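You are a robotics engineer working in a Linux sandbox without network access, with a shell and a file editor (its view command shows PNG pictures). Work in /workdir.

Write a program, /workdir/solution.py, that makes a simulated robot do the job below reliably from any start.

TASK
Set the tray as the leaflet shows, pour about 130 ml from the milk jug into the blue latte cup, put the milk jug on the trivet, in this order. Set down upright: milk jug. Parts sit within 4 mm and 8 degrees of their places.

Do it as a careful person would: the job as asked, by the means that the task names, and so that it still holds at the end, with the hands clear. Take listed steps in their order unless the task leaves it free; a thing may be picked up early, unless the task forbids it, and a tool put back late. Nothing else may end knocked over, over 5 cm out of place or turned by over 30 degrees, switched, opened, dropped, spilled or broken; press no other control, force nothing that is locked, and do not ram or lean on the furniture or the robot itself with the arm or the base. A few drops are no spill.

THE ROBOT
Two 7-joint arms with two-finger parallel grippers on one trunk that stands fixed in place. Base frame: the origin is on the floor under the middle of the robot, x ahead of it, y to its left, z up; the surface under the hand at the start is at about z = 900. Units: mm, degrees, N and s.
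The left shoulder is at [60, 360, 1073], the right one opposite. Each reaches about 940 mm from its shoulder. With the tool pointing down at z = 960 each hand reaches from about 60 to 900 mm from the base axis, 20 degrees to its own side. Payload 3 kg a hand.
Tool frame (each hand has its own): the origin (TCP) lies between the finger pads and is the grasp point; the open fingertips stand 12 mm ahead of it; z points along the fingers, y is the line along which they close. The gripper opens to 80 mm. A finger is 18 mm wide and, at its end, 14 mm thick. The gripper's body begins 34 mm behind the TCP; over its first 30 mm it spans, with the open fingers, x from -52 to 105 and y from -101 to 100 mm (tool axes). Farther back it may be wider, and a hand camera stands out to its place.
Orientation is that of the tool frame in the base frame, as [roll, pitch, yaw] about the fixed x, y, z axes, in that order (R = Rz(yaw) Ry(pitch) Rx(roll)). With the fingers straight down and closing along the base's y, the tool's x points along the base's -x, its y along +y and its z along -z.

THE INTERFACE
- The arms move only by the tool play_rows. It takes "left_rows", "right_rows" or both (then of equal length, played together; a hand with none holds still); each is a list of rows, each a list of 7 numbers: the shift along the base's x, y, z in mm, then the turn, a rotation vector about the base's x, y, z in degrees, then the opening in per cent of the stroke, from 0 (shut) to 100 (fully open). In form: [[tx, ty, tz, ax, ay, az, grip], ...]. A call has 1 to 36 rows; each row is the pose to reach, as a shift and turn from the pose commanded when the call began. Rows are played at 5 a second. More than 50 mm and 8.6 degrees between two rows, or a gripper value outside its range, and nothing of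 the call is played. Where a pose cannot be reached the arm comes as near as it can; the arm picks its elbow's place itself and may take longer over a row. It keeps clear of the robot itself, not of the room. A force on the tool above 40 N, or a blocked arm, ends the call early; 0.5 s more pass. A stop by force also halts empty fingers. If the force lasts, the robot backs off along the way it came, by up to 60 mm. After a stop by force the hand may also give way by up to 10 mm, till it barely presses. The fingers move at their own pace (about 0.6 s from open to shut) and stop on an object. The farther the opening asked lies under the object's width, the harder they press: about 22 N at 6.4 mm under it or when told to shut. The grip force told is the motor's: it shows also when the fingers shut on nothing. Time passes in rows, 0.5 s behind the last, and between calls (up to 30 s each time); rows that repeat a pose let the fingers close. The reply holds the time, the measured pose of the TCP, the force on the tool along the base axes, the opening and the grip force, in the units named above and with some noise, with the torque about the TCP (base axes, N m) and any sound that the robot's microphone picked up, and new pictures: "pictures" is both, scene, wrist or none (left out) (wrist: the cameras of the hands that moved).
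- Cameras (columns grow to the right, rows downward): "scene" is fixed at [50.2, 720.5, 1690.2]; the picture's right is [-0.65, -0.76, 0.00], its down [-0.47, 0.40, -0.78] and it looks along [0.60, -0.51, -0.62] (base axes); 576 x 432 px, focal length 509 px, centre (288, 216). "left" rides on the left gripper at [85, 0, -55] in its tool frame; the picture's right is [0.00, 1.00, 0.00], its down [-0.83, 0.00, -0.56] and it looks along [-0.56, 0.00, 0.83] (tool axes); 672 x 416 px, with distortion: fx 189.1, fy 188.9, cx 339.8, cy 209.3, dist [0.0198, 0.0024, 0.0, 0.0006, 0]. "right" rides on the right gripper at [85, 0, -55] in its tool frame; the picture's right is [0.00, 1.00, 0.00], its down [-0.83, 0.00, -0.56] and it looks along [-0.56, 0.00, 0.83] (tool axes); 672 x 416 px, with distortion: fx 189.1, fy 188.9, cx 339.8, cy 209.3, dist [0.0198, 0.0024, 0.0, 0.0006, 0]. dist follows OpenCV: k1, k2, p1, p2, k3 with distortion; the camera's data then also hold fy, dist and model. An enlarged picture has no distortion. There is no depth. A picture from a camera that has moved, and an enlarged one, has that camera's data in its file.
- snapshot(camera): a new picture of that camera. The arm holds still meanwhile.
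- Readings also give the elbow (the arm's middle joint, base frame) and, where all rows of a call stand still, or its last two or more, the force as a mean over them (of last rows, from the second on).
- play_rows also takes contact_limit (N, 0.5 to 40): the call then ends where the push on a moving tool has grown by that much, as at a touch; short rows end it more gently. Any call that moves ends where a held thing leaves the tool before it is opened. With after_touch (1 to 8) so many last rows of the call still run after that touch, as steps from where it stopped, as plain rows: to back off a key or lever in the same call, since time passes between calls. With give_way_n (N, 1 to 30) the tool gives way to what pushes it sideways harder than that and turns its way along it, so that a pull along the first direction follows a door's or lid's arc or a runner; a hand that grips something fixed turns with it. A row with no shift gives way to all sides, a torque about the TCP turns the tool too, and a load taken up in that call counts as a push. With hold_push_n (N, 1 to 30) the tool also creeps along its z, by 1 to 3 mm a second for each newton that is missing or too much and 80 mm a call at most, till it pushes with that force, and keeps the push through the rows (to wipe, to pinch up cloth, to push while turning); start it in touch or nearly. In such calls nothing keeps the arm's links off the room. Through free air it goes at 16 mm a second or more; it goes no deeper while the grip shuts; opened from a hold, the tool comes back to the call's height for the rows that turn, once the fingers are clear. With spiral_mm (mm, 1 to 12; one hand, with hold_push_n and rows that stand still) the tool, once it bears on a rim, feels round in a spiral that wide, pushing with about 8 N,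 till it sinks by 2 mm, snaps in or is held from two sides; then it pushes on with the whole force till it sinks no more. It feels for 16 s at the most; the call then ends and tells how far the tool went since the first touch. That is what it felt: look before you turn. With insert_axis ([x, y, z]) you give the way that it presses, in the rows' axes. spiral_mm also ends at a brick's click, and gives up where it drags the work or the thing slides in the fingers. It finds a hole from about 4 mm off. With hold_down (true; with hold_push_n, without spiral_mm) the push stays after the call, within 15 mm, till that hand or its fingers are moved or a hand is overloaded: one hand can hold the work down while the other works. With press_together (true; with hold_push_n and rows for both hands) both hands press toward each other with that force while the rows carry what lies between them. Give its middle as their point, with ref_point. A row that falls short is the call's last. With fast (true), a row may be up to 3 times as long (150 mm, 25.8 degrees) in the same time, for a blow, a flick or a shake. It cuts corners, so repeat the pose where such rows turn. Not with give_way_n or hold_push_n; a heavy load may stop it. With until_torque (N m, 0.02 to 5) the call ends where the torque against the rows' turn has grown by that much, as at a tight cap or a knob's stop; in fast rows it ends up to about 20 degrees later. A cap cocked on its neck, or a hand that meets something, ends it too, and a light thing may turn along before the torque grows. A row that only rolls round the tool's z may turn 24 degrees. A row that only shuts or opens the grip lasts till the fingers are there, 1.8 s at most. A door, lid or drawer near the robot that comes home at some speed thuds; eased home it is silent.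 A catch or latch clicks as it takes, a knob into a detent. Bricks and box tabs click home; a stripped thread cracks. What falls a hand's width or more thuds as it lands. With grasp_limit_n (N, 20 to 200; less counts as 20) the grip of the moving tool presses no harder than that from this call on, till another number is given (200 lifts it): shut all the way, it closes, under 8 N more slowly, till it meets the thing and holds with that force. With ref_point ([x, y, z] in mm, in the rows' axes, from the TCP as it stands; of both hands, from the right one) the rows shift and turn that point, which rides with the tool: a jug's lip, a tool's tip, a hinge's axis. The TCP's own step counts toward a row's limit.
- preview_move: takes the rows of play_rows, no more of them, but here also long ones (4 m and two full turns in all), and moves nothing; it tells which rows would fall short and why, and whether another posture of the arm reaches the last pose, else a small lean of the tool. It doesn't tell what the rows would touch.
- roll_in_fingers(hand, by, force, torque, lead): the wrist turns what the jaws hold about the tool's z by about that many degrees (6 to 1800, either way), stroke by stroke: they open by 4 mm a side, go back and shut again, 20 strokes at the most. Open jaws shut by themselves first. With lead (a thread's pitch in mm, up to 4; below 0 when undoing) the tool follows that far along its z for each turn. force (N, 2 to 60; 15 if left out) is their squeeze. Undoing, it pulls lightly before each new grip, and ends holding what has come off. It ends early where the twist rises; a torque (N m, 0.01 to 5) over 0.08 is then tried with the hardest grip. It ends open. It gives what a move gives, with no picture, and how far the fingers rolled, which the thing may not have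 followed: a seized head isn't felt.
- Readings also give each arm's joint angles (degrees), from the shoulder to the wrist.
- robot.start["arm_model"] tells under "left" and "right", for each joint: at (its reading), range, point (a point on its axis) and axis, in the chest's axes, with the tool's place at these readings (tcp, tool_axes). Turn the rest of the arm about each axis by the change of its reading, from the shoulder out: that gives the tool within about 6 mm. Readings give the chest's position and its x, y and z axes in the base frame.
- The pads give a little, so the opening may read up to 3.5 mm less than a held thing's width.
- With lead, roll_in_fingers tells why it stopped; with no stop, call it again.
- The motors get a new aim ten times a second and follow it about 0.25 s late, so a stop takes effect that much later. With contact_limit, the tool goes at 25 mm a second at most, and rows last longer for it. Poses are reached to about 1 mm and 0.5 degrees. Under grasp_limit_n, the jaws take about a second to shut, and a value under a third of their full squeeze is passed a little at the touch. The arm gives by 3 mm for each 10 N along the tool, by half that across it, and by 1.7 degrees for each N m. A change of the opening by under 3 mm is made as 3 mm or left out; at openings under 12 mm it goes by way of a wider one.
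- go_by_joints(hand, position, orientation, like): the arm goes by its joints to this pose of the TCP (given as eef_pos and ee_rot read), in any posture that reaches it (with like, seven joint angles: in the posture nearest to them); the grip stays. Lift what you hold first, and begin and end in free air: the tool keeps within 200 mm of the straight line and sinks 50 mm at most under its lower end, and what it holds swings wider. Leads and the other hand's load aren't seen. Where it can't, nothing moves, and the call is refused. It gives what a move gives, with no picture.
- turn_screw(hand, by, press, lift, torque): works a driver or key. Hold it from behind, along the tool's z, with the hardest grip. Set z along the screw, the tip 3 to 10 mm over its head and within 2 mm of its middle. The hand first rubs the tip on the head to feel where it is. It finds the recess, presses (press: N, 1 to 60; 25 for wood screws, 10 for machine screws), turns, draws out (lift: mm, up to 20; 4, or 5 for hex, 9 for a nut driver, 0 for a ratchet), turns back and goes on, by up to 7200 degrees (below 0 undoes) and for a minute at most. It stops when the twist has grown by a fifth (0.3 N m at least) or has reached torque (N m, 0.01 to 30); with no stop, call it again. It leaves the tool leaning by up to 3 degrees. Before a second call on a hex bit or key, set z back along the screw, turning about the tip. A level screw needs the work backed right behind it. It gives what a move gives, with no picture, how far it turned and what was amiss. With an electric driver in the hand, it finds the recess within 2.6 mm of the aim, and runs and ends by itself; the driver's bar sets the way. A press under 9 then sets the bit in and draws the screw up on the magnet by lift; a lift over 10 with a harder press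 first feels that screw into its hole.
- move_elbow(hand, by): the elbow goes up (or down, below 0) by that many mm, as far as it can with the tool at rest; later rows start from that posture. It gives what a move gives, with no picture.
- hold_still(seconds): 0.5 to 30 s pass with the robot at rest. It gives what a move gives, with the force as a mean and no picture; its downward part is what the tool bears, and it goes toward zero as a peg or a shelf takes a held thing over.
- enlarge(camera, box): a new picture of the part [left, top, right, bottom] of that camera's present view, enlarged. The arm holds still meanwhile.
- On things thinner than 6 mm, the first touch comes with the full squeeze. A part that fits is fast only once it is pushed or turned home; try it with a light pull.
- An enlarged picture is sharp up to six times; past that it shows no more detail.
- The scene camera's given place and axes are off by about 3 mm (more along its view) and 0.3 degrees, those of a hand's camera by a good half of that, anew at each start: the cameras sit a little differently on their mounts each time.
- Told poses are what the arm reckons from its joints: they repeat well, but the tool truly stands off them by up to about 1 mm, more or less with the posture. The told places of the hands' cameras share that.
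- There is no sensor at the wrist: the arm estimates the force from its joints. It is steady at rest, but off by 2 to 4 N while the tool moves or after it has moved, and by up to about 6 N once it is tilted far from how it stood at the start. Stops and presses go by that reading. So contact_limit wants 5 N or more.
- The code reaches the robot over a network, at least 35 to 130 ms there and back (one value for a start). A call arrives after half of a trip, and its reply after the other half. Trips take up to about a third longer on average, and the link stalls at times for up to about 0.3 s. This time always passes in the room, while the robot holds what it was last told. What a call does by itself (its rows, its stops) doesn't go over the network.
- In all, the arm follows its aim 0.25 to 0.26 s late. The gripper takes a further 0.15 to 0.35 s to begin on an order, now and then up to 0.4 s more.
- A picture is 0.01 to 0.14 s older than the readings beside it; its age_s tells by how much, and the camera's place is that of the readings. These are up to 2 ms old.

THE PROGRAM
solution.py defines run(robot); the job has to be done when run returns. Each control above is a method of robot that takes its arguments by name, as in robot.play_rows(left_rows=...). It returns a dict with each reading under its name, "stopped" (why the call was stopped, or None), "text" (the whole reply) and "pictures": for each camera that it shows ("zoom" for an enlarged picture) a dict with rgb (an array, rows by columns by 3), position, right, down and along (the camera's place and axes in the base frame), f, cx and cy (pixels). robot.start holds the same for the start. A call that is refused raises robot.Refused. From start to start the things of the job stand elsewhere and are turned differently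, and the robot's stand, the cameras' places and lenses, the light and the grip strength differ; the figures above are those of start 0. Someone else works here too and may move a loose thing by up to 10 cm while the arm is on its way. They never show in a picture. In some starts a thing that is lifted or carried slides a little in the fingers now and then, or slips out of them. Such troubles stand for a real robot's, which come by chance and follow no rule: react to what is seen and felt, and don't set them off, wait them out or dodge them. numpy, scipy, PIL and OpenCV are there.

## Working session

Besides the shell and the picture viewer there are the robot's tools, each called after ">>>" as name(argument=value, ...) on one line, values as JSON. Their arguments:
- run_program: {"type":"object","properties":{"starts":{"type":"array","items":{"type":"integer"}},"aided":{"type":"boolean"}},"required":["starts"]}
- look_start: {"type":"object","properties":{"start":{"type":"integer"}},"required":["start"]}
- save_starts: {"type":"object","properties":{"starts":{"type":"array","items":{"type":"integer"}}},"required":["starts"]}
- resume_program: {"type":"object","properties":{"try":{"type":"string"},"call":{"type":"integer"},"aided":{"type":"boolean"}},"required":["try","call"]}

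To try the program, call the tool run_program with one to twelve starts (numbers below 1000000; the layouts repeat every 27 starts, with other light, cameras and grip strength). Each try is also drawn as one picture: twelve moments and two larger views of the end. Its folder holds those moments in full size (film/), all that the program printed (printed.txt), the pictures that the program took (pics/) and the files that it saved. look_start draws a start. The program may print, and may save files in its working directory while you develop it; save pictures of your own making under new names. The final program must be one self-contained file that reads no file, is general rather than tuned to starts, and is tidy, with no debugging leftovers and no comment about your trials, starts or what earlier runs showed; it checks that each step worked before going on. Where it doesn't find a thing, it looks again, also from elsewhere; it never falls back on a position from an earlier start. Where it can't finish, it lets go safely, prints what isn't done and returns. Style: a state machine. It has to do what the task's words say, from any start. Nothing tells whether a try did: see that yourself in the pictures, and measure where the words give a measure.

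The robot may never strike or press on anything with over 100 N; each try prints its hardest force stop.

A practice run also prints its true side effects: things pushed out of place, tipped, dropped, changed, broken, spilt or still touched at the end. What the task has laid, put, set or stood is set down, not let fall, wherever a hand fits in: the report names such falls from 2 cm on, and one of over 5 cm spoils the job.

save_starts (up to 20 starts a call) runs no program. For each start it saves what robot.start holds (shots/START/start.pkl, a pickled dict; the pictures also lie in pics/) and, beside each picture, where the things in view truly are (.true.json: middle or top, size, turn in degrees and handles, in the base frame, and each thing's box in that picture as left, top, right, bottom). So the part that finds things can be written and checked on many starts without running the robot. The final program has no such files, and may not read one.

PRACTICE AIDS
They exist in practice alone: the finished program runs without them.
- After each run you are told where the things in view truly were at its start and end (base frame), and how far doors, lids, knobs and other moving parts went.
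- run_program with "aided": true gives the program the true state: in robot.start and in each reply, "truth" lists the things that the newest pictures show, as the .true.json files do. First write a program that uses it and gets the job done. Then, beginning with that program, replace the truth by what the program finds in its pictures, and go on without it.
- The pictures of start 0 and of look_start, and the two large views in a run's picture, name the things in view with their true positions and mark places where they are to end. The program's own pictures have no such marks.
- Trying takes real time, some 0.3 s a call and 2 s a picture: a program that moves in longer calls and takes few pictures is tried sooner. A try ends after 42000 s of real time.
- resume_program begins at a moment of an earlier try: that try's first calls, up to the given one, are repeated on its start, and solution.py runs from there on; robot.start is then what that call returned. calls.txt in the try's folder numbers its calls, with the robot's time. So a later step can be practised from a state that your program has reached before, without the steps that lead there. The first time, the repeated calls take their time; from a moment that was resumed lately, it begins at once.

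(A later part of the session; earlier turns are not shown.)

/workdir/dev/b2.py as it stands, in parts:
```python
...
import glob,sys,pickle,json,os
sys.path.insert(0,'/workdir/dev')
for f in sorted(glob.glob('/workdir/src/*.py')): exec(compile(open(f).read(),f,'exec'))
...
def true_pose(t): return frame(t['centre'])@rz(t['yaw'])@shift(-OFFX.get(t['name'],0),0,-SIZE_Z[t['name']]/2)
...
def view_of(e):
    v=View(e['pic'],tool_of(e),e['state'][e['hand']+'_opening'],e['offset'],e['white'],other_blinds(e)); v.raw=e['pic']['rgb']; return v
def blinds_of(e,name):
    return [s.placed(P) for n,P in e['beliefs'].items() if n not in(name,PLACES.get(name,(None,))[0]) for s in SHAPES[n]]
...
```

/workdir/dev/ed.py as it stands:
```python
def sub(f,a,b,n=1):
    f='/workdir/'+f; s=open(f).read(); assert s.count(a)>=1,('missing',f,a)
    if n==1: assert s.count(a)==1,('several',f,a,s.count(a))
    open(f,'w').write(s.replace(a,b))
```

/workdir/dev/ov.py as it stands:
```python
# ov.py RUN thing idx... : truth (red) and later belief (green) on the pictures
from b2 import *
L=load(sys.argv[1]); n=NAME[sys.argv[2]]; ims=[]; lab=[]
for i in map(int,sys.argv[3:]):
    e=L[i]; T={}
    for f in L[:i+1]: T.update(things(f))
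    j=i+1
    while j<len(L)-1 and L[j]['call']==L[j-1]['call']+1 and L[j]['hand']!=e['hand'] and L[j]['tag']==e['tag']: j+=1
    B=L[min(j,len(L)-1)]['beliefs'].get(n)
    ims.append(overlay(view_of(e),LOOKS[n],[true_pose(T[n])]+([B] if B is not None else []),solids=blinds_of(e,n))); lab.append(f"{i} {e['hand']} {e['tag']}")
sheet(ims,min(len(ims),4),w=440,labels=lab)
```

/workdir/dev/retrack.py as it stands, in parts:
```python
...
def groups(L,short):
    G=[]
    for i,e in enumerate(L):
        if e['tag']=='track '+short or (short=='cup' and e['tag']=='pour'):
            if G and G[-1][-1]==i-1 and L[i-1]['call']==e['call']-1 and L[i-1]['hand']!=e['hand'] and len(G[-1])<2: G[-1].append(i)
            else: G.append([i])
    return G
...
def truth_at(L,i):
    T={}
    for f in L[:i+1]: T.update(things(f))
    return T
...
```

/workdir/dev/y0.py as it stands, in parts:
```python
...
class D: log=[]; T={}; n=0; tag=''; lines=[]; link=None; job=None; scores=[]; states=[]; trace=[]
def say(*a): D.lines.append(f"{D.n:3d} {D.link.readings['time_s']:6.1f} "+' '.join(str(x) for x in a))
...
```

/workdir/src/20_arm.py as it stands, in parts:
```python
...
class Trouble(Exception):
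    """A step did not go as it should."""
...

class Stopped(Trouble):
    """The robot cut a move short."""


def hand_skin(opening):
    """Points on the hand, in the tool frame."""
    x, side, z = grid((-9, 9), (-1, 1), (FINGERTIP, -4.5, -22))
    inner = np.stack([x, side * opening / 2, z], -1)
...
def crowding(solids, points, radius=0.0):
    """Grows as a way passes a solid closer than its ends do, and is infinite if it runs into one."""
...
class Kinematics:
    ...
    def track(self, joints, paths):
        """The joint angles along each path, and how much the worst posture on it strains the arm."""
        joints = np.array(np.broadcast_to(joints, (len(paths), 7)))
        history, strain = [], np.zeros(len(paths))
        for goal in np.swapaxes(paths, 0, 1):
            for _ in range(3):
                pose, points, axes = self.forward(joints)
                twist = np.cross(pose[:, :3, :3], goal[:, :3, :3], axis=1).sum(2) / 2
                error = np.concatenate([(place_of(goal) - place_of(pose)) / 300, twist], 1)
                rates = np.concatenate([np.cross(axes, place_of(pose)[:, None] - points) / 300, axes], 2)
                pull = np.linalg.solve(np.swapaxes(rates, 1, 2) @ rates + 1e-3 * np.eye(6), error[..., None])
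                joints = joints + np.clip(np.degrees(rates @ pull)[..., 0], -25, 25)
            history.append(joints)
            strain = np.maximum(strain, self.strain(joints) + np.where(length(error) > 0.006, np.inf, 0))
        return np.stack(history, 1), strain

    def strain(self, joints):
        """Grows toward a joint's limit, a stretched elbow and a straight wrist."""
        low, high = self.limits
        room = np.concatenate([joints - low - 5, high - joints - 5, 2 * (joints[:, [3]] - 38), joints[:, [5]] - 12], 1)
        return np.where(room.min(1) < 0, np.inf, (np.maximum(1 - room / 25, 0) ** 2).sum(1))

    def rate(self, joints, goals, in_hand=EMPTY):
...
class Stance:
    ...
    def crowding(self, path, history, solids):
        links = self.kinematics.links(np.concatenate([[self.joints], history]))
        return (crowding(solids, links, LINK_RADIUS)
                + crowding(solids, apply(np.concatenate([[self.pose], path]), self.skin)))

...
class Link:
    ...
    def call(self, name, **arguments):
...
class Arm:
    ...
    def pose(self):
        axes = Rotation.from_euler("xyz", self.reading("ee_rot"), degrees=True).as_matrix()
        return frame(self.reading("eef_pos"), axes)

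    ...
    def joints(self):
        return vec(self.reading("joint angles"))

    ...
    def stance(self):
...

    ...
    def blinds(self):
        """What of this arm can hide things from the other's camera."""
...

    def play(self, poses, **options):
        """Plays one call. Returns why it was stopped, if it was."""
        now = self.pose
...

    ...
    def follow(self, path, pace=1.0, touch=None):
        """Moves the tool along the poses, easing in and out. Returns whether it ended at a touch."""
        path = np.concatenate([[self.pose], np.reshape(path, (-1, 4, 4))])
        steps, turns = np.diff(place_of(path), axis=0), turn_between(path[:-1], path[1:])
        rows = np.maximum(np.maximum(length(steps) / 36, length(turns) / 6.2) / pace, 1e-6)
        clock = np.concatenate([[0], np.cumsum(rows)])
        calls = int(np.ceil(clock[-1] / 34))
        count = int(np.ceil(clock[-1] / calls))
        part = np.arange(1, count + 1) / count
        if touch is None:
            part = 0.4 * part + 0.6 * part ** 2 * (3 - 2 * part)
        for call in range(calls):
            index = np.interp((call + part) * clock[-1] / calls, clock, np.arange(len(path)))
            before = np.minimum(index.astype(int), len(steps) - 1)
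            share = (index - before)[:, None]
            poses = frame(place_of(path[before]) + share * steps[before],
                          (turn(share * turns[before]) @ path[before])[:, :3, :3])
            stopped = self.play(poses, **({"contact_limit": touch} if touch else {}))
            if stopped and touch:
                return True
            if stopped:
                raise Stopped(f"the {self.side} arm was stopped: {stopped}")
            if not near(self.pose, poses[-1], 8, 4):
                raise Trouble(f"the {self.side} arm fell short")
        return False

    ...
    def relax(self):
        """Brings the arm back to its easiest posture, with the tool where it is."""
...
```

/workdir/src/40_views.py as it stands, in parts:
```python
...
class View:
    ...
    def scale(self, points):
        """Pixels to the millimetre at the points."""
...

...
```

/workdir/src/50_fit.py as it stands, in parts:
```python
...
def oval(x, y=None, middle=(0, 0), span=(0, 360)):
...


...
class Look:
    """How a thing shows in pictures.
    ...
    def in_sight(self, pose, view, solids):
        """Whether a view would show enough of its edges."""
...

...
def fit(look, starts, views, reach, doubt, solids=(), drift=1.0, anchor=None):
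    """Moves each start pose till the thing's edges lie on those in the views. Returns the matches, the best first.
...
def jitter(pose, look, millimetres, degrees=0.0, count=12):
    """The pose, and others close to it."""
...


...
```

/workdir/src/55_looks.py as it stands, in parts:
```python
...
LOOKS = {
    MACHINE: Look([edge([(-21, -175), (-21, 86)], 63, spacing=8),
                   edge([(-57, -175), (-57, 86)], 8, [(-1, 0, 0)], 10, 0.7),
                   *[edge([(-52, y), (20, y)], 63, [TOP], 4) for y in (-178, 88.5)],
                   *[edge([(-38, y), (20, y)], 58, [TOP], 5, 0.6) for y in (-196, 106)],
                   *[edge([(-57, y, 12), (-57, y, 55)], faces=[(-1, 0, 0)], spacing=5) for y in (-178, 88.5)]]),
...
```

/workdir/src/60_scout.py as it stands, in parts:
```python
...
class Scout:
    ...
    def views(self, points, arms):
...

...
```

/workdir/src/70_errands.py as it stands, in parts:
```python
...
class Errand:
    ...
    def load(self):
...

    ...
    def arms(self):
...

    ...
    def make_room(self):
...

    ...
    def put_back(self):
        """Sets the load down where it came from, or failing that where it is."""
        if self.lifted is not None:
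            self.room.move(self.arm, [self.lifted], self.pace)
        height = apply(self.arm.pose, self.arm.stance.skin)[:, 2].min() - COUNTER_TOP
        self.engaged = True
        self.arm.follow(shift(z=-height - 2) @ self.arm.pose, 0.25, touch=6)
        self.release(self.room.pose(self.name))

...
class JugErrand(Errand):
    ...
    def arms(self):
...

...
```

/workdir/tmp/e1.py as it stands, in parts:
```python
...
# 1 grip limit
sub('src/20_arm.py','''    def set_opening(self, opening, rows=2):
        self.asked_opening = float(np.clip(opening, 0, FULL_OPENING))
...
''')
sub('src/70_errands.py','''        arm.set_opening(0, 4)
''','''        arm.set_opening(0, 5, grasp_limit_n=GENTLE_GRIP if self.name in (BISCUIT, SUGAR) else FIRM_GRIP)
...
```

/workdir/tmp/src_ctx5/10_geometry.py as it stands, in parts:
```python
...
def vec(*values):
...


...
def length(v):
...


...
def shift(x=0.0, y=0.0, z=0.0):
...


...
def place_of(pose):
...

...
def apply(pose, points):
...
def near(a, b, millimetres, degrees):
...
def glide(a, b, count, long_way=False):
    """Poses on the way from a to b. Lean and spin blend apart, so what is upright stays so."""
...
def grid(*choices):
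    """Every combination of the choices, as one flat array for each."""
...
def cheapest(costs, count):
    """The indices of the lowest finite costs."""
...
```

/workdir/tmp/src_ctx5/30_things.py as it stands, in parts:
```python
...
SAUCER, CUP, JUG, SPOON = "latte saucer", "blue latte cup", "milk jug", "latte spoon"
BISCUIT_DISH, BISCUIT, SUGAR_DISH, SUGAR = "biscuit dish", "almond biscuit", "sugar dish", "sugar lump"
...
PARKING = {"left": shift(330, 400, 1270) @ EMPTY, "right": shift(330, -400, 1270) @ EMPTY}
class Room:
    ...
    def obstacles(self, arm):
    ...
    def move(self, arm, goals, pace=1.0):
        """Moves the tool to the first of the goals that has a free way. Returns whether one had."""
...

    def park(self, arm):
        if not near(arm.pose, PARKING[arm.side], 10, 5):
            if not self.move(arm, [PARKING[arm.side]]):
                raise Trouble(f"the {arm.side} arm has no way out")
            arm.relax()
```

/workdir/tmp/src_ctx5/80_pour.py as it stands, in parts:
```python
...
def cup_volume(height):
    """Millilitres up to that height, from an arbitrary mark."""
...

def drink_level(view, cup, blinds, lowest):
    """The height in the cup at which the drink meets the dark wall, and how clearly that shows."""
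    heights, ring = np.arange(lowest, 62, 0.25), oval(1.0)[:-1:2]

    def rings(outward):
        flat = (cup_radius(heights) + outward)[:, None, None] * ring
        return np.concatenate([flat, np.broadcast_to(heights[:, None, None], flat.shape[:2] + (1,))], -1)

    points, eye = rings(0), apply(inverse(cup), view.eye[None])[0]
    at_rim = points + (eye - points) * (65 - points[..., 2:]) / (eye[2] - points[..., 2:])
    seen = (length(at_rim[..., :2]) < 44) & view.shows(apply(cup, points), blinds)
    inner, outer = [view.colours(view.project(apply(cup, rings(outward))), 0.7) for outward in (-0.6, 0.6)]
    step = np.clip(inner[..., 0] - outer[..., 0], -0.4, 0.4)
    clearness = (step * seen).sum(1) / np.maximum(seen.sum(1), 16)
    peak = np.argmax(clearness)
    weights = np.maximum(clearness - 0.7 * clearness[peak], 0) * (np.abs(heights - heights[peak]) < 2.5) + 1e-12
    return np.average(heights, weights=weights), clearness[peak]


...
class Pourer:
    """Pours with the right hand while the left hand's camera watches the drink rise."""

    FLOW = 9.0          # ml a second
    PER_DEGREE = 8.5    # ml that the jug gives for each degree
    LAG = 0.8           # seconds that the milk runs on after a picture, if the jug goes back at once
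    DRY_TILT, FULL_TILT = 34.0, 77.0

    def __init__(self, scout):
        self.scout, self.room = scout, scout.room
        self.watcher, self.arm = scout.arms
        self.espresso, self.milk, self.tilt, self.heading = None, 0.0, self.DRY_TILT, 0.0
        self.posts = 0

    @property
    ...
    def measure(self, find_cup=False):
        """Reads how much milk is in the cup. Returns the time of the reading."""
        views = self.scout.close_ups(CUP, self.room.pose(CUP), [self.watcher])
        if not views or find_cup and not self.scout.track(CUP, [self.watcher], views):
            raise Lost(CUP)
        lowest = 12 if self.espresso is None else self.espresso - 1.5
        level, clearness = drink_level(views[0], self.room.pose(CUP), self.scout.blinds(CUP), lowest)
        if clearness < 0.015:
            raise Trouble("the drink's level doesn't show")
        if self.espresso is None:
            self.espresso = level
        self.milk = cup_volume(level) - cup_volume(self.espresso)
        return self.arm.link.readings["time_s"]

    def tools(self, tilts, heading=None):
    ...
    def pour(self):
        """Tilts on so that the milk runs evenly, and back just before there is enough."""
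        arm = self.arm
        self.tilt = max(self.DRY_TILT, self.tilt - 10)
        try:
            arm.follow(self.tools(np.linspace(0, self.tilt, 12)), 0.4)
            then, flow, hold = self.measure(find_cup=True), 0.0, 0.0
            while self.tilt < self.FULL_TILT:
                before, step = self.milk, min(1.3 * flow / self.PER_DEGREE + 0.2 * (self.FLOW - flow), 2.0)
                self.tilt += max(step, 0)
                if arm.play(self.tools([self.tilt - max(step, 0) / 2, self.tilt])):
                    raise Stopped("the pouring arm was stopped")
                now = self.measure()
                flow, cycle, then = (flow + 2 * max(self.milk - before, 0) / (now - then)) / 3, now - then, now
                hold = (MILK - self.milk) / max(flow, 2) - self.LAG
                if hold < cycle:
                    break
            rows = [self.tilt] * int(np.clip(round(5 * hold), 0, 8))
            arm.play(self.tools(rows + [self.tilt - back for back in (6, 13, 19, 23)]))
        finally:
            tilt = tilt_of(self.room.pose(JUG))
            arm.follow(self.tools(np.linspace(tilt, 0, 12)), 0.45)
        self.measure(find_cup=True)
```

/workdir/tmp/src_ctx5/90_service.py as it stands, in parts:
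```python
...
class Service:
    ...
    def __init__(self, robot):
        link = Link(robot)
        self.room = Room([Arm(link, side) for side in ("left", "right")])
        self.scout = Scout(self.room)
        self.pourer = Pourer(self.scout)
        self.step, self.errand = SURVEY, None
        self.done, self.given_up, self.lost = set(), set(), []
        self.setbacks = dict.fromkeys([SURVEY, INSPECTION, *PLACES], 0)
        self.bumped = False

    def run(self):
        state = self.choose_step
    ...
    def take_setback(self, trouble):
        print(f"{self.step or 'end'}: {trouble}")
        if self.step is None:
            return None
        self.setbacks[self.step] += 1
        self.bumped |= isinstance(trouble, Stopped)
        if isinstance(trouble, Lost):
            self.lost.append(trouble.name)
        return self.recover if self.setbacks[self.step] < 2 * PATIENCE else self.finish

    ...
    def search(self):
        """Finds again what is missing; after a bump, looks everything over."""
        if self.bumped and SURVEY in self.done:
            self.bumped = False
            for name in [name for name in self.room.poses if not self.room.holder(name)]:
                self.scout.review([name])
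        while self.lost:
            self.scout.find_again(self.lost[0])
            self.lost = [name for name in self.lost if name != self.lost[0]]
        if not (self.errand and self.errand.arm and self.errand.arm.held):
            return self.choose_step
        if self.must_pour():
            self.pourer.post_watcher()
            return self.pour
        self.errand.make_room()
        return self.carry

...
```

View /workdir/tmp/a.png

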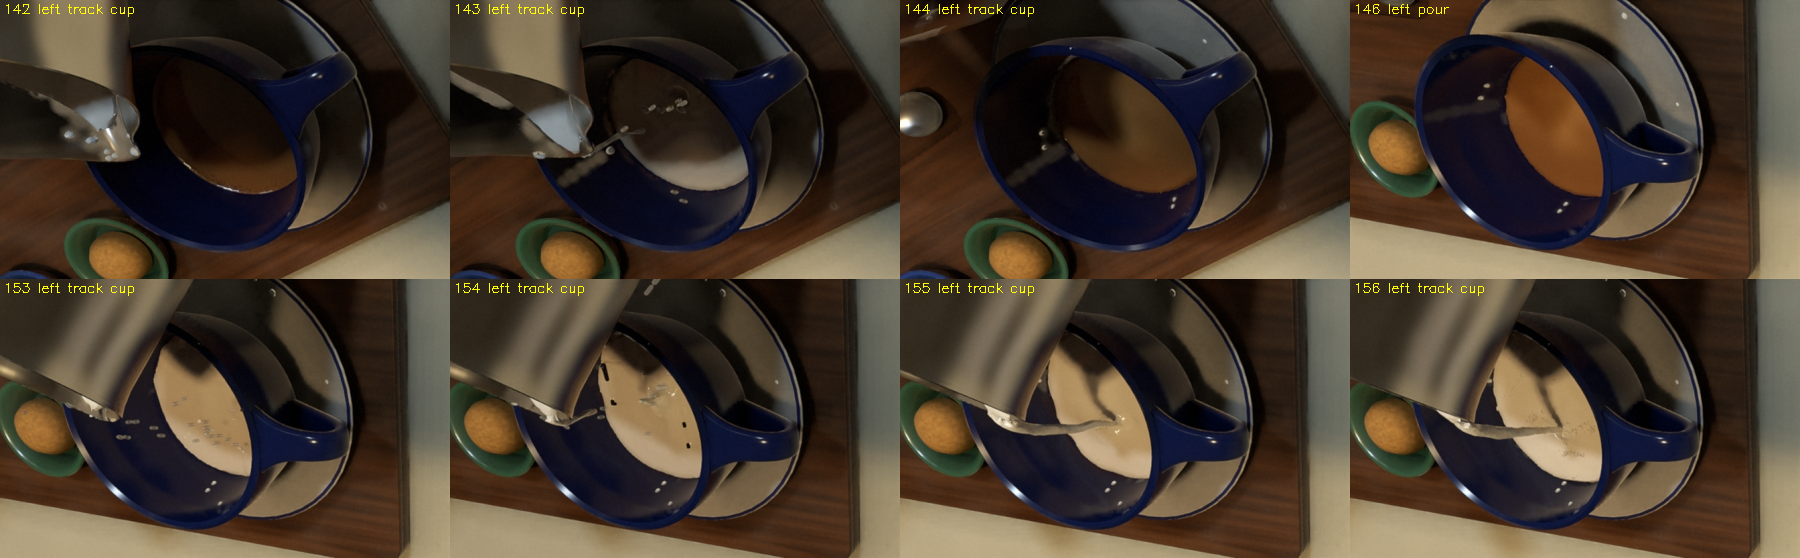

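```bash
cd /workdir; export OMP_NUM_THREADS=1 OPENBLAS_NUM_THREADS=1; cat > tmp/e2.py <<'P'
import sys; sys.path.insert(0,'/workdir/dev')
from ed import sub
# 3 escape
sub('src/20_arm.py','''class Stopped(Trouble):
    """The robot cut a move short."""
''','''class Stopped(Trouble):
    """The robot cut a move short."""


class Stuck(Trouble):
    """An arm can't get where it should."""
''')
sub('src/20_arm.py','raise Trouble(f"the {self.side} arm fell short")','raise Stuck(f"the {self.side} arm fell short")')
sub('src/20_arm.py','''        history, strain = [], np.zeros(len(paths))
''','''        history, strain, slack = [], np.zeros(len(paths)), np.maximum(2 - self.play_left(joints), 0)
''')
sub('src/20_arm.py','''            strain = np.maximum(strain, self.strain(joints) + np.where(length(error) > 0.006, np.inf, 0))
''','''            strain = np.maximum(strain, self.strain(joints, slack) + np.where(length(error) > 0.006, np.inf, 0))
''')
sub('src/20_arm.py','''    def strain(self, joints):
        """Grows toward a joint's limit, a stretched elbow and a straight wrist."""
        low, high = self.limits
        room = np.concatenate([joints - low - 5, high - joints - 5, 2 * (joints[:, [3]] - 38), joints[:, [5]] - 12], 1)
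        return np.where(room.min(1) < 0, np.inf, (np.maximum(1 - room / 25, 0) ** 2).sum(1))
''','''    def margins(self, joints):
        """The degrees left to each joint's limits, to a stretched elbow and to a straight wrist."""
        low, high = self.limits
        return np.concatenate([joints - low - 5, high - joints - 5, 2 * (joints[:, [3]] - 38), joints[:, [5]] - 12], 1)

    def strain(self, joints, slack=0.0):
        margins = self.margins(joints) + slack
        return np.where(margins.min(1) < 0, np.inf, (np.maximum(1 - margins / 25, 0) ** 2).sum(1))
''')
sub('src/20_arm.py','self.play_left(joints)','self.margins(joints)')
sub('src/30_things.py','''    def park(self, arm):
        if not near(arm.pose, PARKING[arm.side], 10, 5):
            if not self.move(arm, [PARKING[arm.side]]):
                raise Trouble(f"the {arm.side} arm has no way out")
            arm.relax()
''','''    def park(self, arm):
        if not near(arm.pose, PARKING[arm.side], 10, 5):
            if not self.move(arm, [PARKING[arm.side]]):
                raise Stuck(f"the {arm.side} arm has no way out")
            arm.relax()

    def untangle(self):
        """Lifts the empty hands clear of the things, whatever their arms' postures, and unwinds the arms."""
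        for arm in [arm for arm in self.arms if not arm.held]:
            back, aside = grid((0, -80, -160), vec(0, 80, 160) * np.sign(PARKING[arm.side][1, 3]))
            ways = glide(arm.pose, shift(back, aside, max(1270 - arm.pose[2, 3], 0)) @ arm.pose, 30)
            solids, skin = self.obstacles(arm), arm.stance.skin
            costs = vec([crowding(solids, apply(np.concatenate([[arm.pose], way]), skin)) for way in ways])
            for way in ways[cheapest(costs - np.abs(aside) / 1000, 1)]:
                arm.play(way)
            if arm.pose[2, 3] > 1200 and arm.pose[0, 3] < 560:
                arm.relax()
''')
sub('src/70_errands.py','''        if self.lifted is not None:
            self.room.move(self.arm, [self.lifted], self.pace)
''','''        if self.lifted is not None:
            self.make_room()
            self.room.move(self.arm, [self.lifted], self.pace)
''')
sub('src/90_service.py','''        self.bumped = False

    def run''','''        self.bumped = self.stuck = False

    def run''')
sub('src/90_service.py','''        self.bumped |= isinstance(trouble, Stopped)
''','''        self.bumped |= isinstance(trouble, Stopped)
        self.stuck |= isinstance(trouble, Stuck)
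''')
sub('src/90_service.py','''        """Finds again what is missing; after a bump, looks everything over."""
''','''        """Frees an arm that is stuck and finds again what is missing; after a bump, looks everything over."""
        if self.stuck:
            self.stuck = False
            self.room.untangle()
''')
# 4 pour
sub('src/80_pour.py','''def drink_level(view, cup, blinds, lowest):''','''def drink_level(view, cup, blinds, highest):''')
sub('src/80_pour.py','np.arange(lowest, 62, 0.25)','np.arange(12, highest, 0.25)')
sub('src/80_pour.py','''    step = np.clip(inner[..., 0] - outer[..., 0], -0.4, 0.4)
''','''    step = (inner[..., 0] - outer[..., 0]) / (inner[..., 0] + outer[..., 0] + 0.15)
''')
sub('src/80_pour.py','''        lowest = 12 if self.espresso is None else self.espresso - 1.5
        level, clearness = drink_level(views[0], self.room.pose(CUP), self.scout.blinds(CUP), lowest)
        if clearness < 0.015:
            raise Trouble("the drink's level doesn't show")
        if self.espresso is None:
            self.espresso = level
        self.milk = cup_volume(level) - cup_volume(self.espresso)
''','''        highest = 62 if find_cup else min(self.level + 9, 62)
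        level, clearness = drink_level(views[0], self.room.pose(CUP), self.scout.blinds(CUP), highest)
        if clearness < 0.08:
            raise Trouble("the drink's level doesn't show")
        self.level, self.espresso = level, self.espresso or level
        self.milk = cup_volume(level) - cup_volume(self.espresso)
''')
sub('src/80_pour.py','''        self.espresso, self.milk, self.tilt, self.heading = None, 0.0, self.DRY_TILT, 0.0
        self.posts = 0
''','''        self.espresso = self.level = None
        self.milk, self.tilt, self.heading, self.posts = 0.0, self.DRY_TILT, 0.0, 0
''')
sub('src/80_pour.py','''            rows = [self.tilt] * int(np.clip(round(5 * hold), 0, 8))
            arm.play(self.tools(rows + [self.tilt - back for back in (6, 13, 19, 23)]))
''','''            onward = np.arange(np.clip(round(5 * hold), 0, 8) + 1) * 0.2 * flow / self.PER_DEGREE
            arm.play(self.tools(self.tilt + np.concatenate([onward[1:], onward[-1] - (6, 13, 19, 23)])))
''')
sub('src/80_pour.py','PER_DEGREE = 8.5 ','PER_DEGREE = 9.5 ')
sub('src/80_pour.py','LAG = 0.8 ','LAG = 0.7 ')
P
python3 tmp/e2.py; cat > tmp/l1.py <<'P'
import sys; sys.path.insert(0,'/workdir/dev')
from b2 import *
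for run in sys.argv[1:]:
    L=load(run)
    out=[]
    for i,e in enumerate(L):
        if e['held'][1]==JUG and e['hand']=='left' and e['tag'] in('track cup','pour'):
            j=min(i+1,len(L)-1)
            out.append('%d %.1f/%.2f'%(i,*drink_level(view_of(e),L[j]['beliefs'][CUP],blinds_of(e,CUP),62)))
    print(run,' | '.join(out))
P
python3 tmp/l1.py 017_start0 016_start0 015_start0
```

```text
017_start0 130 21.8/0.45 | 133 21.8/0.45 | 134 21.9/0.47 | 135 21.8/0.45 | 136 21.8/0.43 | 137 21.8/0.45 | 138 21.9/0.43 | 139 21.9/0.44 | 140 21.8/0.45 | 141 21.9/0.49 | 142 21.8/0.46 | 143 18.6/0.36 | 144 20.4/0.20 | 146 20.4/0.43 | 149 20.4/0.42 | 150 20.3/0.43 | 151 20.4/0.42 | 152 20.4/0.42 | 153 19.1/0.53 | 154 23.2/0.35 | 155 22.5/0.31 | 156 26.4/0.40 | 157 28.8/0.38 | 158 30.5/0.34 | 159 32.9/0.27 | 160 35.3/0.35 | 161 37.7/0.38 | 162 40.4/0.38 | 163 42.9/0.37 | 164 44.8/0.42
016_start0 121 21.7/0.46 | 124 21.8/0.46 | 125 21.9/0.46 | 126 21.8/0.45 | 127 21.8/0.46 | 128 21.8/0.45 | 129 21.8/0.45 | 130 21.9/0.46 | 131 21.8/0.47 | 132 22.0/0.43 | 133 18.5/0.37 | 134 23.6/0.21 | 135 25.9/0.20 | 136 27.5/0.26 | 137 30.1/0.20 | 138 31.8/0.27 | 139 34.2/0.34 | 140 36.8/0.32 | 141 38.8/0.28 | 142 39.9/0.32 | 143 42.0/0.40 | 144 44.7/0.35 | 145 46.3/0.28
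015_start0 
```

```bash
cd /workdir; export OMP_NUM_THREADS=1 OPENBLAS_NUM_THREADS=1; python3 - <<'P'
import sys; sys.path.insert(0,'/workdir/dev')
from ed import sub
sub('src/80_pour.py','self.milk = cup_volume(level) - cup_volume(self.espresso)','self.milk = max(cup_volume(level) - cup_volume(self.espresso), 0)')
P
cat > dev/y2.py <<'P'
# weighs the jug before and after the pour
def weigh(p):
    P=p.arm.pose; out=[]
    for d in (15,-8,15,-8):
        p.arm.follow(shift(z=d)@P,0.3); p.arm.follow(P,0.3); r=p.arm.link.call('hold_still',seconds=2); out.append((r['right_contact_force'],r['right_moment']))
    say('WEIGH',*[str(o) for o in out],'mean',np.mean([o[0] for o in out],0).round(2).tolist(),np.mean([o[1] for o in out],0).round(3).tolist())
_pour=Pourer.pour
def pour(p):
    weigh(p); _pour(p); weigh(p)
Pourer.pour=pour
P
for r in 017_start0 017_start18 017_start5; do echo $r; grep "biscuit\|lump" runs/$r/dev.txt | grep -v "search\|recover" | cut -c1-150 | head -34; done
```

```text
017_start0
 42   30.4   #35 spot biscuit True 0.83* 0.40! 0.39! 0.39! | 0.81* err [0.6 0.6 1.5] tilt 35.5/38 cpu 1.3
 44   30.4   #37 spot lump True 0.72* 0.51! 0.44! 0.43! | 0.71* err [-0.   0.5  1.2] tilt 1.5/0 yaw 0.1 cpu 2.2
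119  154.5 approach biscuit right o 66.1 q [25 28 12 93 -8 59 -3]
121  160.2   #66 track biscuit r True 0.75/0.40/0.76/0.40 moved 1.1 err [ 0.1 -0.2  0.4] tilt 38.2/38 
123  162.0   #67 track biscuit r True 0.79/0.51/0.80/0.52 moved 2.2 err [-0.1  1.1 -1.4] tilt 36.4/38 
126  164.0   #68 track biscuit r True 0.74/0.46/0.79/0.51 moved 1.6 err [-0.6  0.2 -0.8] tilt 44.9/38 
126  164.0 take biscuit right o 48.1 q [-12  13   2 122   0  47 -93]
132  170.4   #69 track biscuit r True 0.81/0.39/0.88/0.45 moved 2.3 err [-0.7  0.5 -1.1] tilt 47.4/38 held o=31.5
132  170.4 carry biscuit right o 31.5 q [ -16   10    3  125   12   42 -100]
133  174.9 set_down biscuit right o 31.5 q [ 34  36  14  84 -47  79 -40]
135  174.9   #71 track biscuit r True 0.75/0.34/0.82/0.39 moved 1.8 err [-0.3 -0.6 -1.7] tilt 11.0/9 held o=31.5
138  178.2   #73 track biscuit r True 0.85/0.39/0.85/0.41 moved 0.6 err [ 0.  -1.7 -1. ] tilt 0.3/18 held o=31.5
143  185.4 check biscuit right o 41.4 q [ 41  46  13  67 -48  95 -47]
145  185.4   #75 track biscuit r True 0.80/0.52/0.87/0.59 moved 5.0 err [ 0.4  1.3 -1.6] tilt 13.0/0 
145  185.4   placed biscuit True [ 3.   0.4  0.  13. ] TRUE [4.  0.2 0.5] yaw 0.0 tilt 0
166  209.3 approach lump right o 56.6 q [ 11  22  21 103 -12  56 -80]
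168  214.1   #84 track lump r True 0.73/0.45/0.74/0.46 moved 1.0 err [-0.3 -0.2  0.5] tilt 2.5/0 yaw 1.3 
170  216.2   #85 track lump r True 0.82/0.54/0.82/0.54 moved 0.3 err [-0.1 -0.1  0.3] tilt 1.9/0 yaw 0.2 
173  218.3   #86 track lump r True 0.75/0.47/0.78/0.50 moved 1.1 err [-0.6 -0.3  0.3] tilt 2.5/0 yaw 0.4 
173  218.3 take lump right o 29.6 q [ -8  28   1  97   0  54 -46]
178  223.5   #87 track lump r True 0.82/0.25/0.80/0.28 moved 0.6 err [-0.4  0.6 -0.4] tilt 2.7/0 yaw 0.6 held o=15.4
178  223.5 carry lump right o 15.4 q [ -8  28   1  97   0  55 -46]
179  227.8 set_down lump right o 15.4 q [ 12  22  19 106  -6  51 -54]
181  227.8   #89 track lump r True 0.78/0.24/0.80/0.25 moved 0.6 err [-0.1  0.6 -0.3] tilt 0.6/3 yaw 1.3 held o=15.4
186  235.1 check lump right o 25.3 q [ 11  20  19 105  -6  54 -54]
188  235.1   #91 track lump r True 0.76/0.48/0.74/0.46 moved 1.5 err [-1.   0.5 -0.2] tilt 0.9/0 yaw -0.0 
188  235.1   placed lump True [1.6 0.2 1.  0.9] TRUE [3.  0.2 0.5] yaw -1.0 tilt 0
240  299.0   #114 track biscuit lr True 0.75/0.47/0.76/0.48 moved 1.3 err [ 1.   1.4 -0.4] tilt 4.1/0 
244  299.0   #118 track lump lr True 0.78/0.50/0.78/0.50 moved 0.8 err [-0.2  1.5  0.2] tilt 1.4/0 yaw 1.0 
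248  299.0   placed biscuit True [3.4 0.1 0.  4.1] TRUE [4.  0.2 0.5] yaw 0.0 tilt 0
248  299.0   placed lump True [2.1 0.1 0.  1.4] TRUE [3.  0.2 0.5] yaw -1.0 tilt 0
378  459.3   #181 track biscuit lr True 0.75/0.47/0.76/0.48 moved 0.6 err [-0.8  0.8  0.4] tilt 3.0/0 
382  459.3   #185 track lump lr True 0.78/0.50/0.78/0.50 moved 0.1 err [-1.1  1.2  0.8] tilt 1.3/0 yaw 0.7 
390  476.7   placed biscuit True [3.6 0.3 0.  3. ] TRUE [4.  0.2 0.5] yaw 0.0 tilt 0
017_start18
 42   27.7   #35 spot biscuit True 0.84* 0.56! 0.53! 0.34! | 0.80* err [-2.2  0.1 -1.2] tilt 5.6/0 cpu 1.1
 44   27.7   #37 spot lump True 0.63* 0.44! 0.44! 0.42! | 0.63* err [-1.8  0.1 -1. ] tilt 0.7/0 yaw -0.3 cpu 2.3
140  187.4 approach biscuit right o 0.0 q [ -9 -49   0 131   1  98  -9]
144  197.8   #74 track biscuit r True 0.80/0.52/0.80/0.52 moved 0.9 err [-1.4 -0.6 -1.6] tilt 3.7/0 
146  199.4   #75 track biscuit r True 0.70/0.42/0.74/0.46 moved 0.1 err [-1.5 -1.  -1.6] tilt 4.5/0 
149  201.4   #76 track biscuit r True 0.71/0.43/0.75/0.47 moved 0.8 err [-1.  -0.6 -1.5] tilt 5.9/0 
149  201.4 take biscuit right o 47.5 q [ -1  18   8 116  -4  47 -12]
153  206.2   TRUTH MOVED biscuit [655.0, -288.0, 920.0] [7843.0, -36852.0, -59990.0] yaw 51.0 52.0 tilt 1
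153  206.2 SETBACK the almond biscuit is not where it was
161  216.5   #80 spot biscuit False 0.45! | 0.38!  cpu 0.2
175  222.8   #92 spot biscuit True 0.53! 0.44! 0.35! 0.26! | 0.51! 0.49! err [-7038.7 36739.7 60914.6] tilt 53.6/1 cpu 0.9
179  234.8 SETBACK there is no way to take the almond biscuit
185  243.3   #96 spot biscuit True 0.55! 0.40! 0.38! 0.34! | 0.43! err [-7034.  36739.8 60909. ] tilt 71.1/1 cpu 0.6
189  254.1 SETBACK there is no way to take the almond biscuit
195  261.8   #100 spot biscuit True 0.54! 0.40! 0.38! 0.37! | 0.51! err [-7023.2 36733.2 60904.5] tilt 56.1/1 cpu 0.7
199  272.0 SETBACK there is no way to take the almond biscuit
209  280.8   #108 spot biscuit True 0.47! 0.43! 0.39! 0.39! | 0.48! 0.41! 0.28! err [-7032.9 36742.9 60920.5] tilt 72.1/1 cpu 0.9
213  292.5 SETBACK there is no way to take the almond biscuit
219  300.2   #112 spot biscuit True 0.52! 0.37! 0.35! 0.34! | 0.47! err [-7024.5 36732.9 60905.9] tilt 57.3/1 cpu 0.6
223  310.3 SETBACK there is no way to take the almond biscuit
251  344.1 approach lump right o 28.6 q [ -9 -49   0 131   0  98  -9]
255  352.9   #123 track lump r True 0.73/0.45/0.73/0.45 moved 0.2 err [-1.6 -0.  -1. ] tilt 0.5/0 yaw -0.2 
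257  354.9   #124 track lump r True 0.73/0.45/0.73/0.45 moved 1.1 err [-0.6 -0.3 -1. ] tilt 0.4/0 yaw -0.2 
259  356.2   #125 track lump r True 0.73/0.45/0.76/0.48 moved 0.6 err [-0.7 -0.4 -0.7] tilt 2.6/0 yaw -0.5 
259  356.2 take lump right o 28.6 q [ -3  10   7 126  -2  44 -10]
264  361.7   #126 track lump r True 0.69/0.21/0.71/0.22 moved 0.4 err [-0.1 -0.2 -1.3] tilt 1.9/0 yaw 0.2 held o=14.9
264  361.7 carry lump right o 14.9 q [ -3   9   7 126  -2  45  -9]
265  365.9 set_down lump right o 14.9 q [ 29  32  16  90 -10  58  47]
267  365.9   #128 track lump r True 0.75/0.25/0.76/0.27 moved 0.9 err [ 0.5 -0.5 -1.7] tilt 1.2/1 yaw 0.4 held o=14.9
272  373.4 check lump right o 25.0 q [ 30  30  16  90 -11  60  47]
274  373.4   #130 track lump r True 0.84/0.56/0.85/0.57 moved 1.4 err [-0.7 -0.4 -0.7] tilt 1.9/0 yaw -0.3 
274  373.4   placed lump True [1.6 0.3 0.  1.9] TRUE [-0.1 -2.   0.5] yaw 0.0 tilt 90
401  540.4   #201 track lump lr True 0.76/0.48/0.76/0.48 moved 0.2 err [-0.4 -2.5 -0.9] tilt 1.0/0 yaw 1.2 
401  540.4   placed lump True [1.6 0.4 1.4 1. ] TRUE [-0.1 -2.   0.5] yaw 0.0 tilt 90
017_start5
 42   29.0   #35 spot biscuit True 0.84* 0.50! 0.49! 0.38! | 0.81* err [ 2.5 -0.7 -0.9] tilt 1.2/0 cpu 1.0
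 44   29.0   #37 spot lump True 0.72* 0.52! 0.42! 0.42! | 0.72* err [ 1.4 -0.6 -1.1] tilt 0.5/0 yaw 1.1 cpu 2.3
139  181.0 approach biscuit right o 65.0 q [  19   61   54   58  -55   71 -134]
141  186.8   #72 track biscuit r True 0.74/0.46/0.75/0.47 moved 1.5 err [ 1.6  0.6 -0.6] tilt 2.5/0 
143  188.4   #73 track biscuit r True 0.76/0.48/0.82/0.54 moved 2.8 err [ 1.7  0.5 -2. ] tilt 16.1/0 
146  191.1   #74 track biscuit r True 0.65/0.37/0.70/0.42 moved 0.7 err [ 1.9  0.  -1.5] tilt 20.2/0 
146  191.1 take biscuit right o 48.0 q [ -35   36   57  107  -32   60 -107]
150  196.2   TRUTH MOVED biscuit [645.0, -186.0, 920.0] [7893.0, -36802.0, -59990.0] yaw 52.0 52.0 tilt 0
150  196.2 SETBACK the almond biscuit is not where it was
158  205.7   #78 spot biscuit True 0.56! 0.43! 0.41! 0.27! | 0.52! err [-7244.4 36617.2 60897. ] tilt 61.2/0 cpu 0.7
162  217.6 SETBACK there is no way to take the almond biscuit
172  223.8   #86 spot biscuit True 0.48! 0.42! 0.39! 0.22! | 0.50! 0.38! 0.37! err [-7249.2 36613.  60900.9] tilt 61.0/0 cpu 0.8
172  223.8 approach biscuit right o 24.2 q [-8 -4  5 93  0 90 -3]
176  232.3   #87 track biscuit r True 0.61/0.33/0.69/0.41 moved 3.9 err [-7248.2 36616.  60900.9] tilt 71.3/0 
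178  233.8   #88 track biscuit r True 0.76/0.48/0.70/0.42 moved 1.3 err [-7248.7 36615.5 60901. ] tilt 74.9/0 
178  233.8 SETBACK the almond biscuit leaves no room for that grasp
180  238.5 SETBACK there is no way to take the almond biscuit
188  244.7   #94 spot biscuit False 0.44! 0.40! 0.28! 0.21! | 0.45! 0.34!  cpu 0.7
204  250.9   #108 spot biscuit True 0.46! 0.45! 0.44! 0.43! | 0.51! 0.44! 0.61! err [-7422.7 36448.2 60905.1] tilt 70.0/0 cpu 1.3
204  250.9 approach biscuit left o 80.0 q [ 29  40  25  44 -16  98 -43]
208  262.9   #109 track biscuit l False 0.06/-0.22/0.11/-0.17 moved 0.0 err [-7422.7 36448.2 60905.1] tilt 70.0/0 
208  262.9 SETBACK the almond biscuit is not where it was
212  267.4   #111 spot biscuit False 0.22! 0.12! 0.09! 0.06! |  cpu 0.6
224  273.2   #121 spot biscuit False 0.40! 0.30! 0.29! 0.16! | 0.47!  cpu 0.9
236  279.7   #131 spot biscuit True 0.48! 0.37! 0.32! 0.13! | 0.54! err [-7247.2 36617.3 60906. ] tilt 27.0/0 cpu 1.3
236  279.7 approach biscuit left o 48.0 q [ 34  -6  33 111  -2  44  39]
240  290.4   #132 track biscuit l False 0.32/0.04/0.37/0.09 moved 0.0 err [-7247.2 36617.3 60906. ] tilt 27.0/0 
240  290.4 SETBACK the almond biscuit is not where it was
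263  323.2 approach lump left o 48.0 q [-10 -49   1 131   1  98  -9]
267  333.7   #141 track lump l True 0.77/0.49/0.79/0.51 moved 1.0 err [ 2.2 -0.4 -1.3] tilt 2.5/0 yaw -0.5 
269  335.6   #142 track lump l True 0.76/0.48/0.77/0.49 moved 1.0 err [ 1.4 -0.  -0.8] tilt 3.6/0 yaw 0.3 
272  337.6   #143 track lump l True 0.77/0.49/0.77/0.49 moved 0.2 err [ 1.2 -0.  -0.6] tilt 4.1/0 yaw 0.4 
272  337.6 take lump left o 30.0 q [  1  18  37 119 -14  47  51]
277  342.6   #144 track lump l True 0.76/0.22/0.67/0.25 moved 0.6 err [ 1.3 -0.3 -0.8] tilt 1.1/1 yaw 0.3 held o=15.0
```

```bash
cd /workdir; export OMP_NUM_THREADS=1 OPENBLAS_NUM_THREADS=1; python3 dev/ov.py 017_start5 biscuit 72 73 74; cp tmp/a.png tmp/b.png;  python3 dev/ov.py 017_start18 biscuit 74 75 76; python3 - <<'P'
import cv2,numpy as np
cv2.imwrite('/workdir/tmp/a.png',np.vstack([cv2.imread('/workdir/tmp/b.png'),cv2.imread('/workdir/tmp/a.png')]))
import json,glob
for n in range(27):
    T={}
    for f in glob.glob(f'/workdir/shots/{n}/**/*.true.json',recursive=True):
        d=json.load(open(f)); T.update({t['name']:t for t in (d['things'] if isinstance(d,dict) else d)})
    print(n,{k.split()[0]+k.split()[-1][:4]:T[k]['tilt'] for k in T if 'tilt' in T[k] and 2<T[k]['tilt'] and k in('almond biscuit','sugar lump','biscuit dish','sugar dish','latte saucer','latte spoon')},end='; ')
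P
cat tmp/h4.py
```

```text
0 {'almondbisc': 38}; 1 {}; 2 {'almondbisc': 47, 'sugarlump': 90}; 3 {'biscuitdish': 27, 'sugardish': 30, 'almondbisc': 27}; 4 {}; 5 {'sugardish': 31}; 6 {'sugardish': 28}; 7 {'almondbisc': 30}; 8 {'sugarlump': 27}; 9 {}; 10 {'biscuitdish': 24, 'sugardish': 36}; 11 {'sugardish': 27, 'almondbisc': 25}; 12 {}; 13 {'lattesauc': 15, 'biscuitdish': 25}; 14 {'sugardish': 38}; 15 {'biscuitdish': 22}; 16 {'biscuitdish': 25}; 17 {'almondbisc': 30, 'sugarlump': 90}; 18 {'sugarlump': 90}; 19 {'sugarlump': 29}; 20 {'almondbisc': 29}; 21 {'sugardish': 44, 'almondbisc': 38}; 22 {}; 23 {}; 24 {}; 25 {'biscuitdish': 31, 'sugarlump': 90}; 26 {'sugardish': 40, 'sugarlump': 90}; import sys; sys.path.insert(0,'dev')
import retrack as R
from retrack import *
def cases(short):
    out=[]; n=NAME[short]
    for run in ('016_start0','015_start0','014_start0'):
        try: L=load(run)
        except Exception as e: continue
        for g in groups(L,short):
            t=truth_at(L,g[-1]).get(n)
            if not t or 'beliefs' not in L[g[0]]: continue
            r,P,S=retrack(L,g,n,L[g[0]]['beliefs'][n])
            if r and length(at(P,OFFX.get(n,0),0,SIZE_Z[n]/2)-vec(t['centre']))<6 and tilt_of(P)<15: out.append(([view_of(L[i]) for i in g],P,blinds_of(L[g[0]],n),t))
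    return out
def score(n,look,C):
    E=[];D=[]
    for vs,P,b,t in C:
        m=fit(look,jitter(P,look,0.8,0.8,5),vs,1.2,vec(6,6,4,5,5,6),b,len(vs)>1,P)[0]; E.append(m.evidence)
        d=at(m.pose,OFFX.get(n,0),0,SIZE_Z[n]/2)-vec(t['centre']); ray=unit(place_of(P)-vs[0].eye)
        D.append([*(d@rz(t['yaw'])[:3,:3]),d@ray,wrapped(yaw_of(m.pose)-t['yaw'],90),length(d)])
    return np.mean(E),np.mean(D,0)
def descend(n,make,p,steps,C):
    p=vec(p); best=score(n,make(*p),C); print(len(C),p,'%.3f'%best[0],best[1])
    for it in range(4):
        for i,s in enumerate(steps):
            for sg in(1,-1):
                q=p.copy(); q[i]+=sg*s/(1+(it>1)); r=score(n,make(*q),C)
                if r[0]>best[0]+0.0005: p,best=q,r; break
    print('  ',p,'%.3f'%best[0],best[1])
def jug(r,zt,w,rr,zr,sp,zs,foot):
    S=vec(JUG_SPOUT); k=(-S[:,0]-28.8)/28.7; S[:,0]-=sp*k; S[:,2]+=zs*k+zr-109; S[:,:2]*=np.where(k<0.1,rr/40.7,1)[:,None]
    return Look([edge(np.concatenate([level(oval(rr, span=(-135, 135)), zr), mirrored(S)]), spacing=4),
               edge(oval(foot), 0, [SIDE], 6, 0.5), edge([(45, -w), (r-3, -w)], zt), edge([(r-3, w), (45, w)], zt),
               *[edge([(r, y, 100), (r, y, 34)], faces=[(1, 0, 0), (0, y / w, 0)], spacing=4) for y in (-w, w)]],patch=(0, 109, 41))
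def lump(h,z): return Look([edge(oblong(h,h), z, spacing=2), edge(oblong(h-.05,h-.05), 16-z, [SIDE], 2, 0.7),
                 *[edge([(h * x, h * y, 0), (h * x, h * y, 16)], faces=[(x, 0, 0), (0, y, 0)], spacing=2) for x in (-1, 1) for y in (-1, 1)]],patch=(0, 12, 10))
def spoon(a,b,cx,zb,nw,zn,hl,hw,hx,zh): return Look([edge(oval(a,b, (cx, 0), (12, 348)), zb),
                 edge([(-10, nw), (-28, nw)], zn), edge([(-28, -nw), (-10, -nw)], zn),
                 edge(oblong(hl,hw, 1, (hx, 0)), zh, weight=0.6), edge(oblong(hl,hw, 1, (hx, 0)), 0.5, [SIDE], weight=0.4)],patch=(-44, 6, 13))
if __name__=='__main__':
    if sys.argv[1]=='jug': descend(JUG,jug,(73,103,9,40.7,109,0,0,44),(1,1,.4,.4,.6,1,1,1),cases('jug'))
    else:
        C=cases('lump')
        for h,z in((7.75,15.8),(7.9,15.9),(8,16),(8.1,16.1)): print(h,score(SUGAR,lump(h,z),C))
        descend(SPOON,spoon,(16,11,-44,6,1.8,5.5,35,4.75,25,7.3),(.5,.3,.5,.7,.3,.7,.5,.2,.5,.6),cases('spoon'))
```

View /workdir/tmp/a.png

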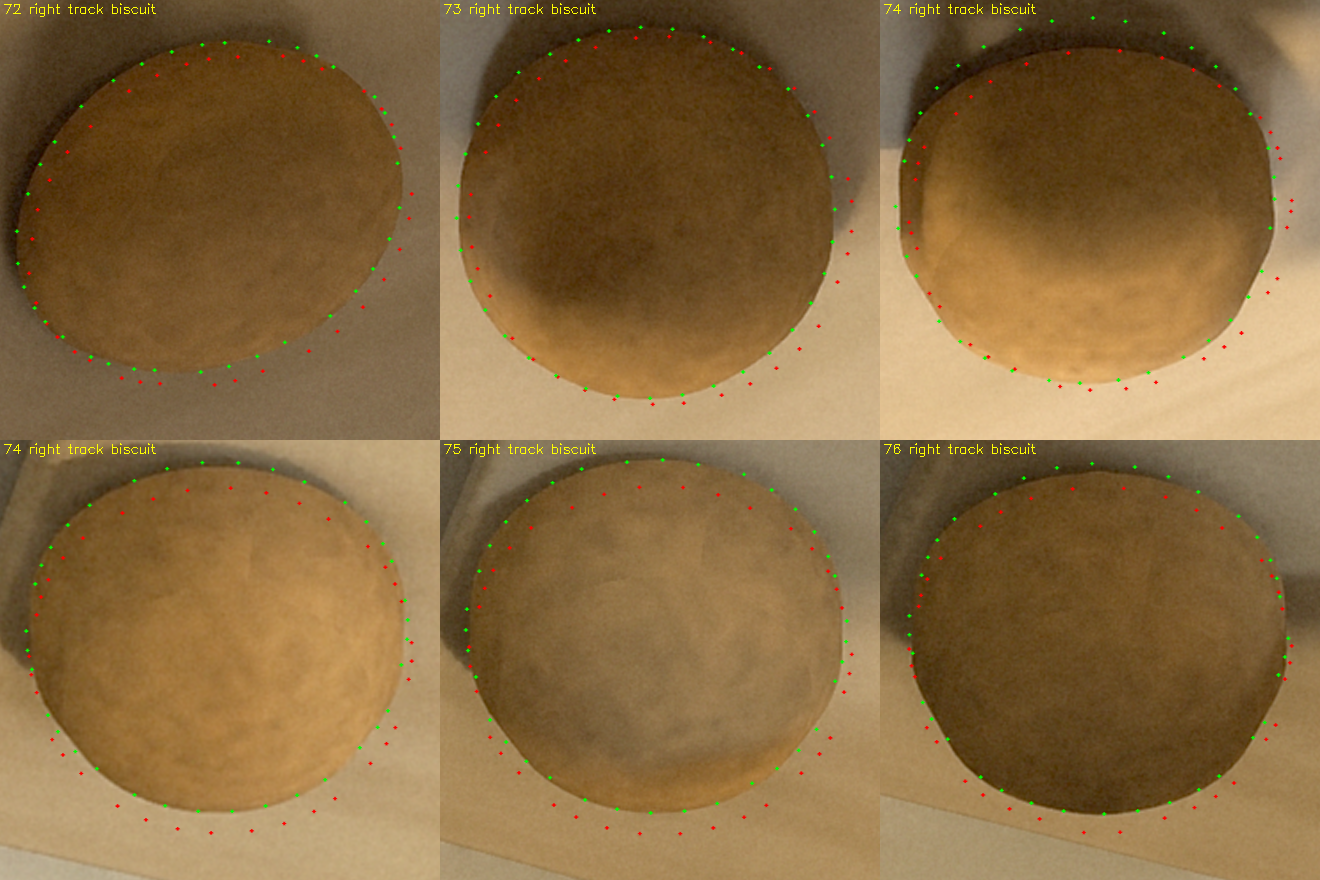

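```bash
cd /workdir; export OMP_NUM_THREADS=1 OPENBLAS_NUM_THREADS=1; cat > tmp/h5.py <<'P'
import sys; sys.path.insert(0,'dev')
from retrack import *
n=BISCUIT; C=[]
for run in ('017_start0','017_start5','017_start18','016_start0'):
    L=load(run)
    for g in groups(L,'biscuit'):
        t=truth_at(L,g[-1]).get(n)
        if t and t['tilt']==0 and t['centre'][2]>0:
            P=true_pose(t); vs=[view_of(L[i]) for i in g]; b=blinds_of(L[g[0]],n)
            if all(LOOKS[n].in_sight(P,v,b) for v in vs) and max(v.scale(place_of(P)) for v in vs)>6: C.append((vs,P,b,t))
print(len(C),t)
def make(r0,r1,z1,r2,z2,r3,z3,r4,z4,r5,z5): return Look(bulk=np.concatenate([level(oval(r), z) for r, z in ((r0,0),(r1,z1),(r2,z2),(r3,z3),(r4,z4),(r5,z5))]),patch=(0,8,16))
def score(look):
    E=[];D=[]
    for vs,P,b,t in C:
        m=fit(look,jitter(P,look,1.2,0.0,8),vs,1.5,vec(6,6,1.2,.1,.1,1),b,len(vs)>1,P)[0]; E.append(m.evidence); D.append(place_of(m.pose-P))
    return np.mean(E),np.mean(D,0)
p=vec(14.3,16.3,3,16.7,6,15.8,10,13.7,13.5,8,17.5); best=score(make(*p)); print(p,best)
for it in range(5):
    for i in range(len(p)):
        for sg in(1,-1):
            q=p.copy(); q[i]+=sg*(0.8 if i in(0,2,4,6,8,9) else 0.4)/(1+(it>2)); r=score(make(*q))
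            if r[0]>best[0]+0.0005: p,best=q,r; break
    print(p,best)
print(score(LOOKS[n]))
P
python3 tmp/h5.py
```

```text
4 {'name': 'almond biscuit', 'centre': [625.0, 25.0, 929.0], 'size': [33.0, 33.0, 19.0], 'yaw': -75.0, 'tilt': 0, 'foot_top_z': [919.0, 938.0]}
[14.3 16.3  3.  16.7  6.  15.8 10.  13.7 13.5  8.  17.5] (np.float64(0.4737538052745897), array([-1.  , -0.18, -1.  ]))
[13.5 16.7  2.2 16.3  6.8 15.8 10.  13.7 13.5  8.  17.5] (np.float64(0.5245205809081832), array([-0.11,  0.07, -1.08]))
[13.5 16.7  2.2 16.3  6.8 15.8 10.  13.7 13.5  8.  17.5] (np.float64(0.5245205809081832), array([-0.11,  0.07, -1.08]))
[13.5 16.7  2.2 16.3  6.8 15.8 10.  13.7 13.5  8.  17.5] (np.float64(0.5245205809081832), array([-0.11,  0.07, -1.08]))
[13.5 16.7  2.2 16.3  6.8 15.8 10.  13.9 13.5  8.  17.5] (np.float64(0.5269012874815174), array([-0.04,  0.1 , -1.2 ]))
[13.5 16.7  2.6 16.3  6.8 15.8 10.  13.9 13.5  8.  17.5] (np.float64(0.52856524637093), array([-0.25,  0.03, -1.04]))
(np.float64(0.4728033164964722), array([-0.96, -0.17, -1.04]))
```

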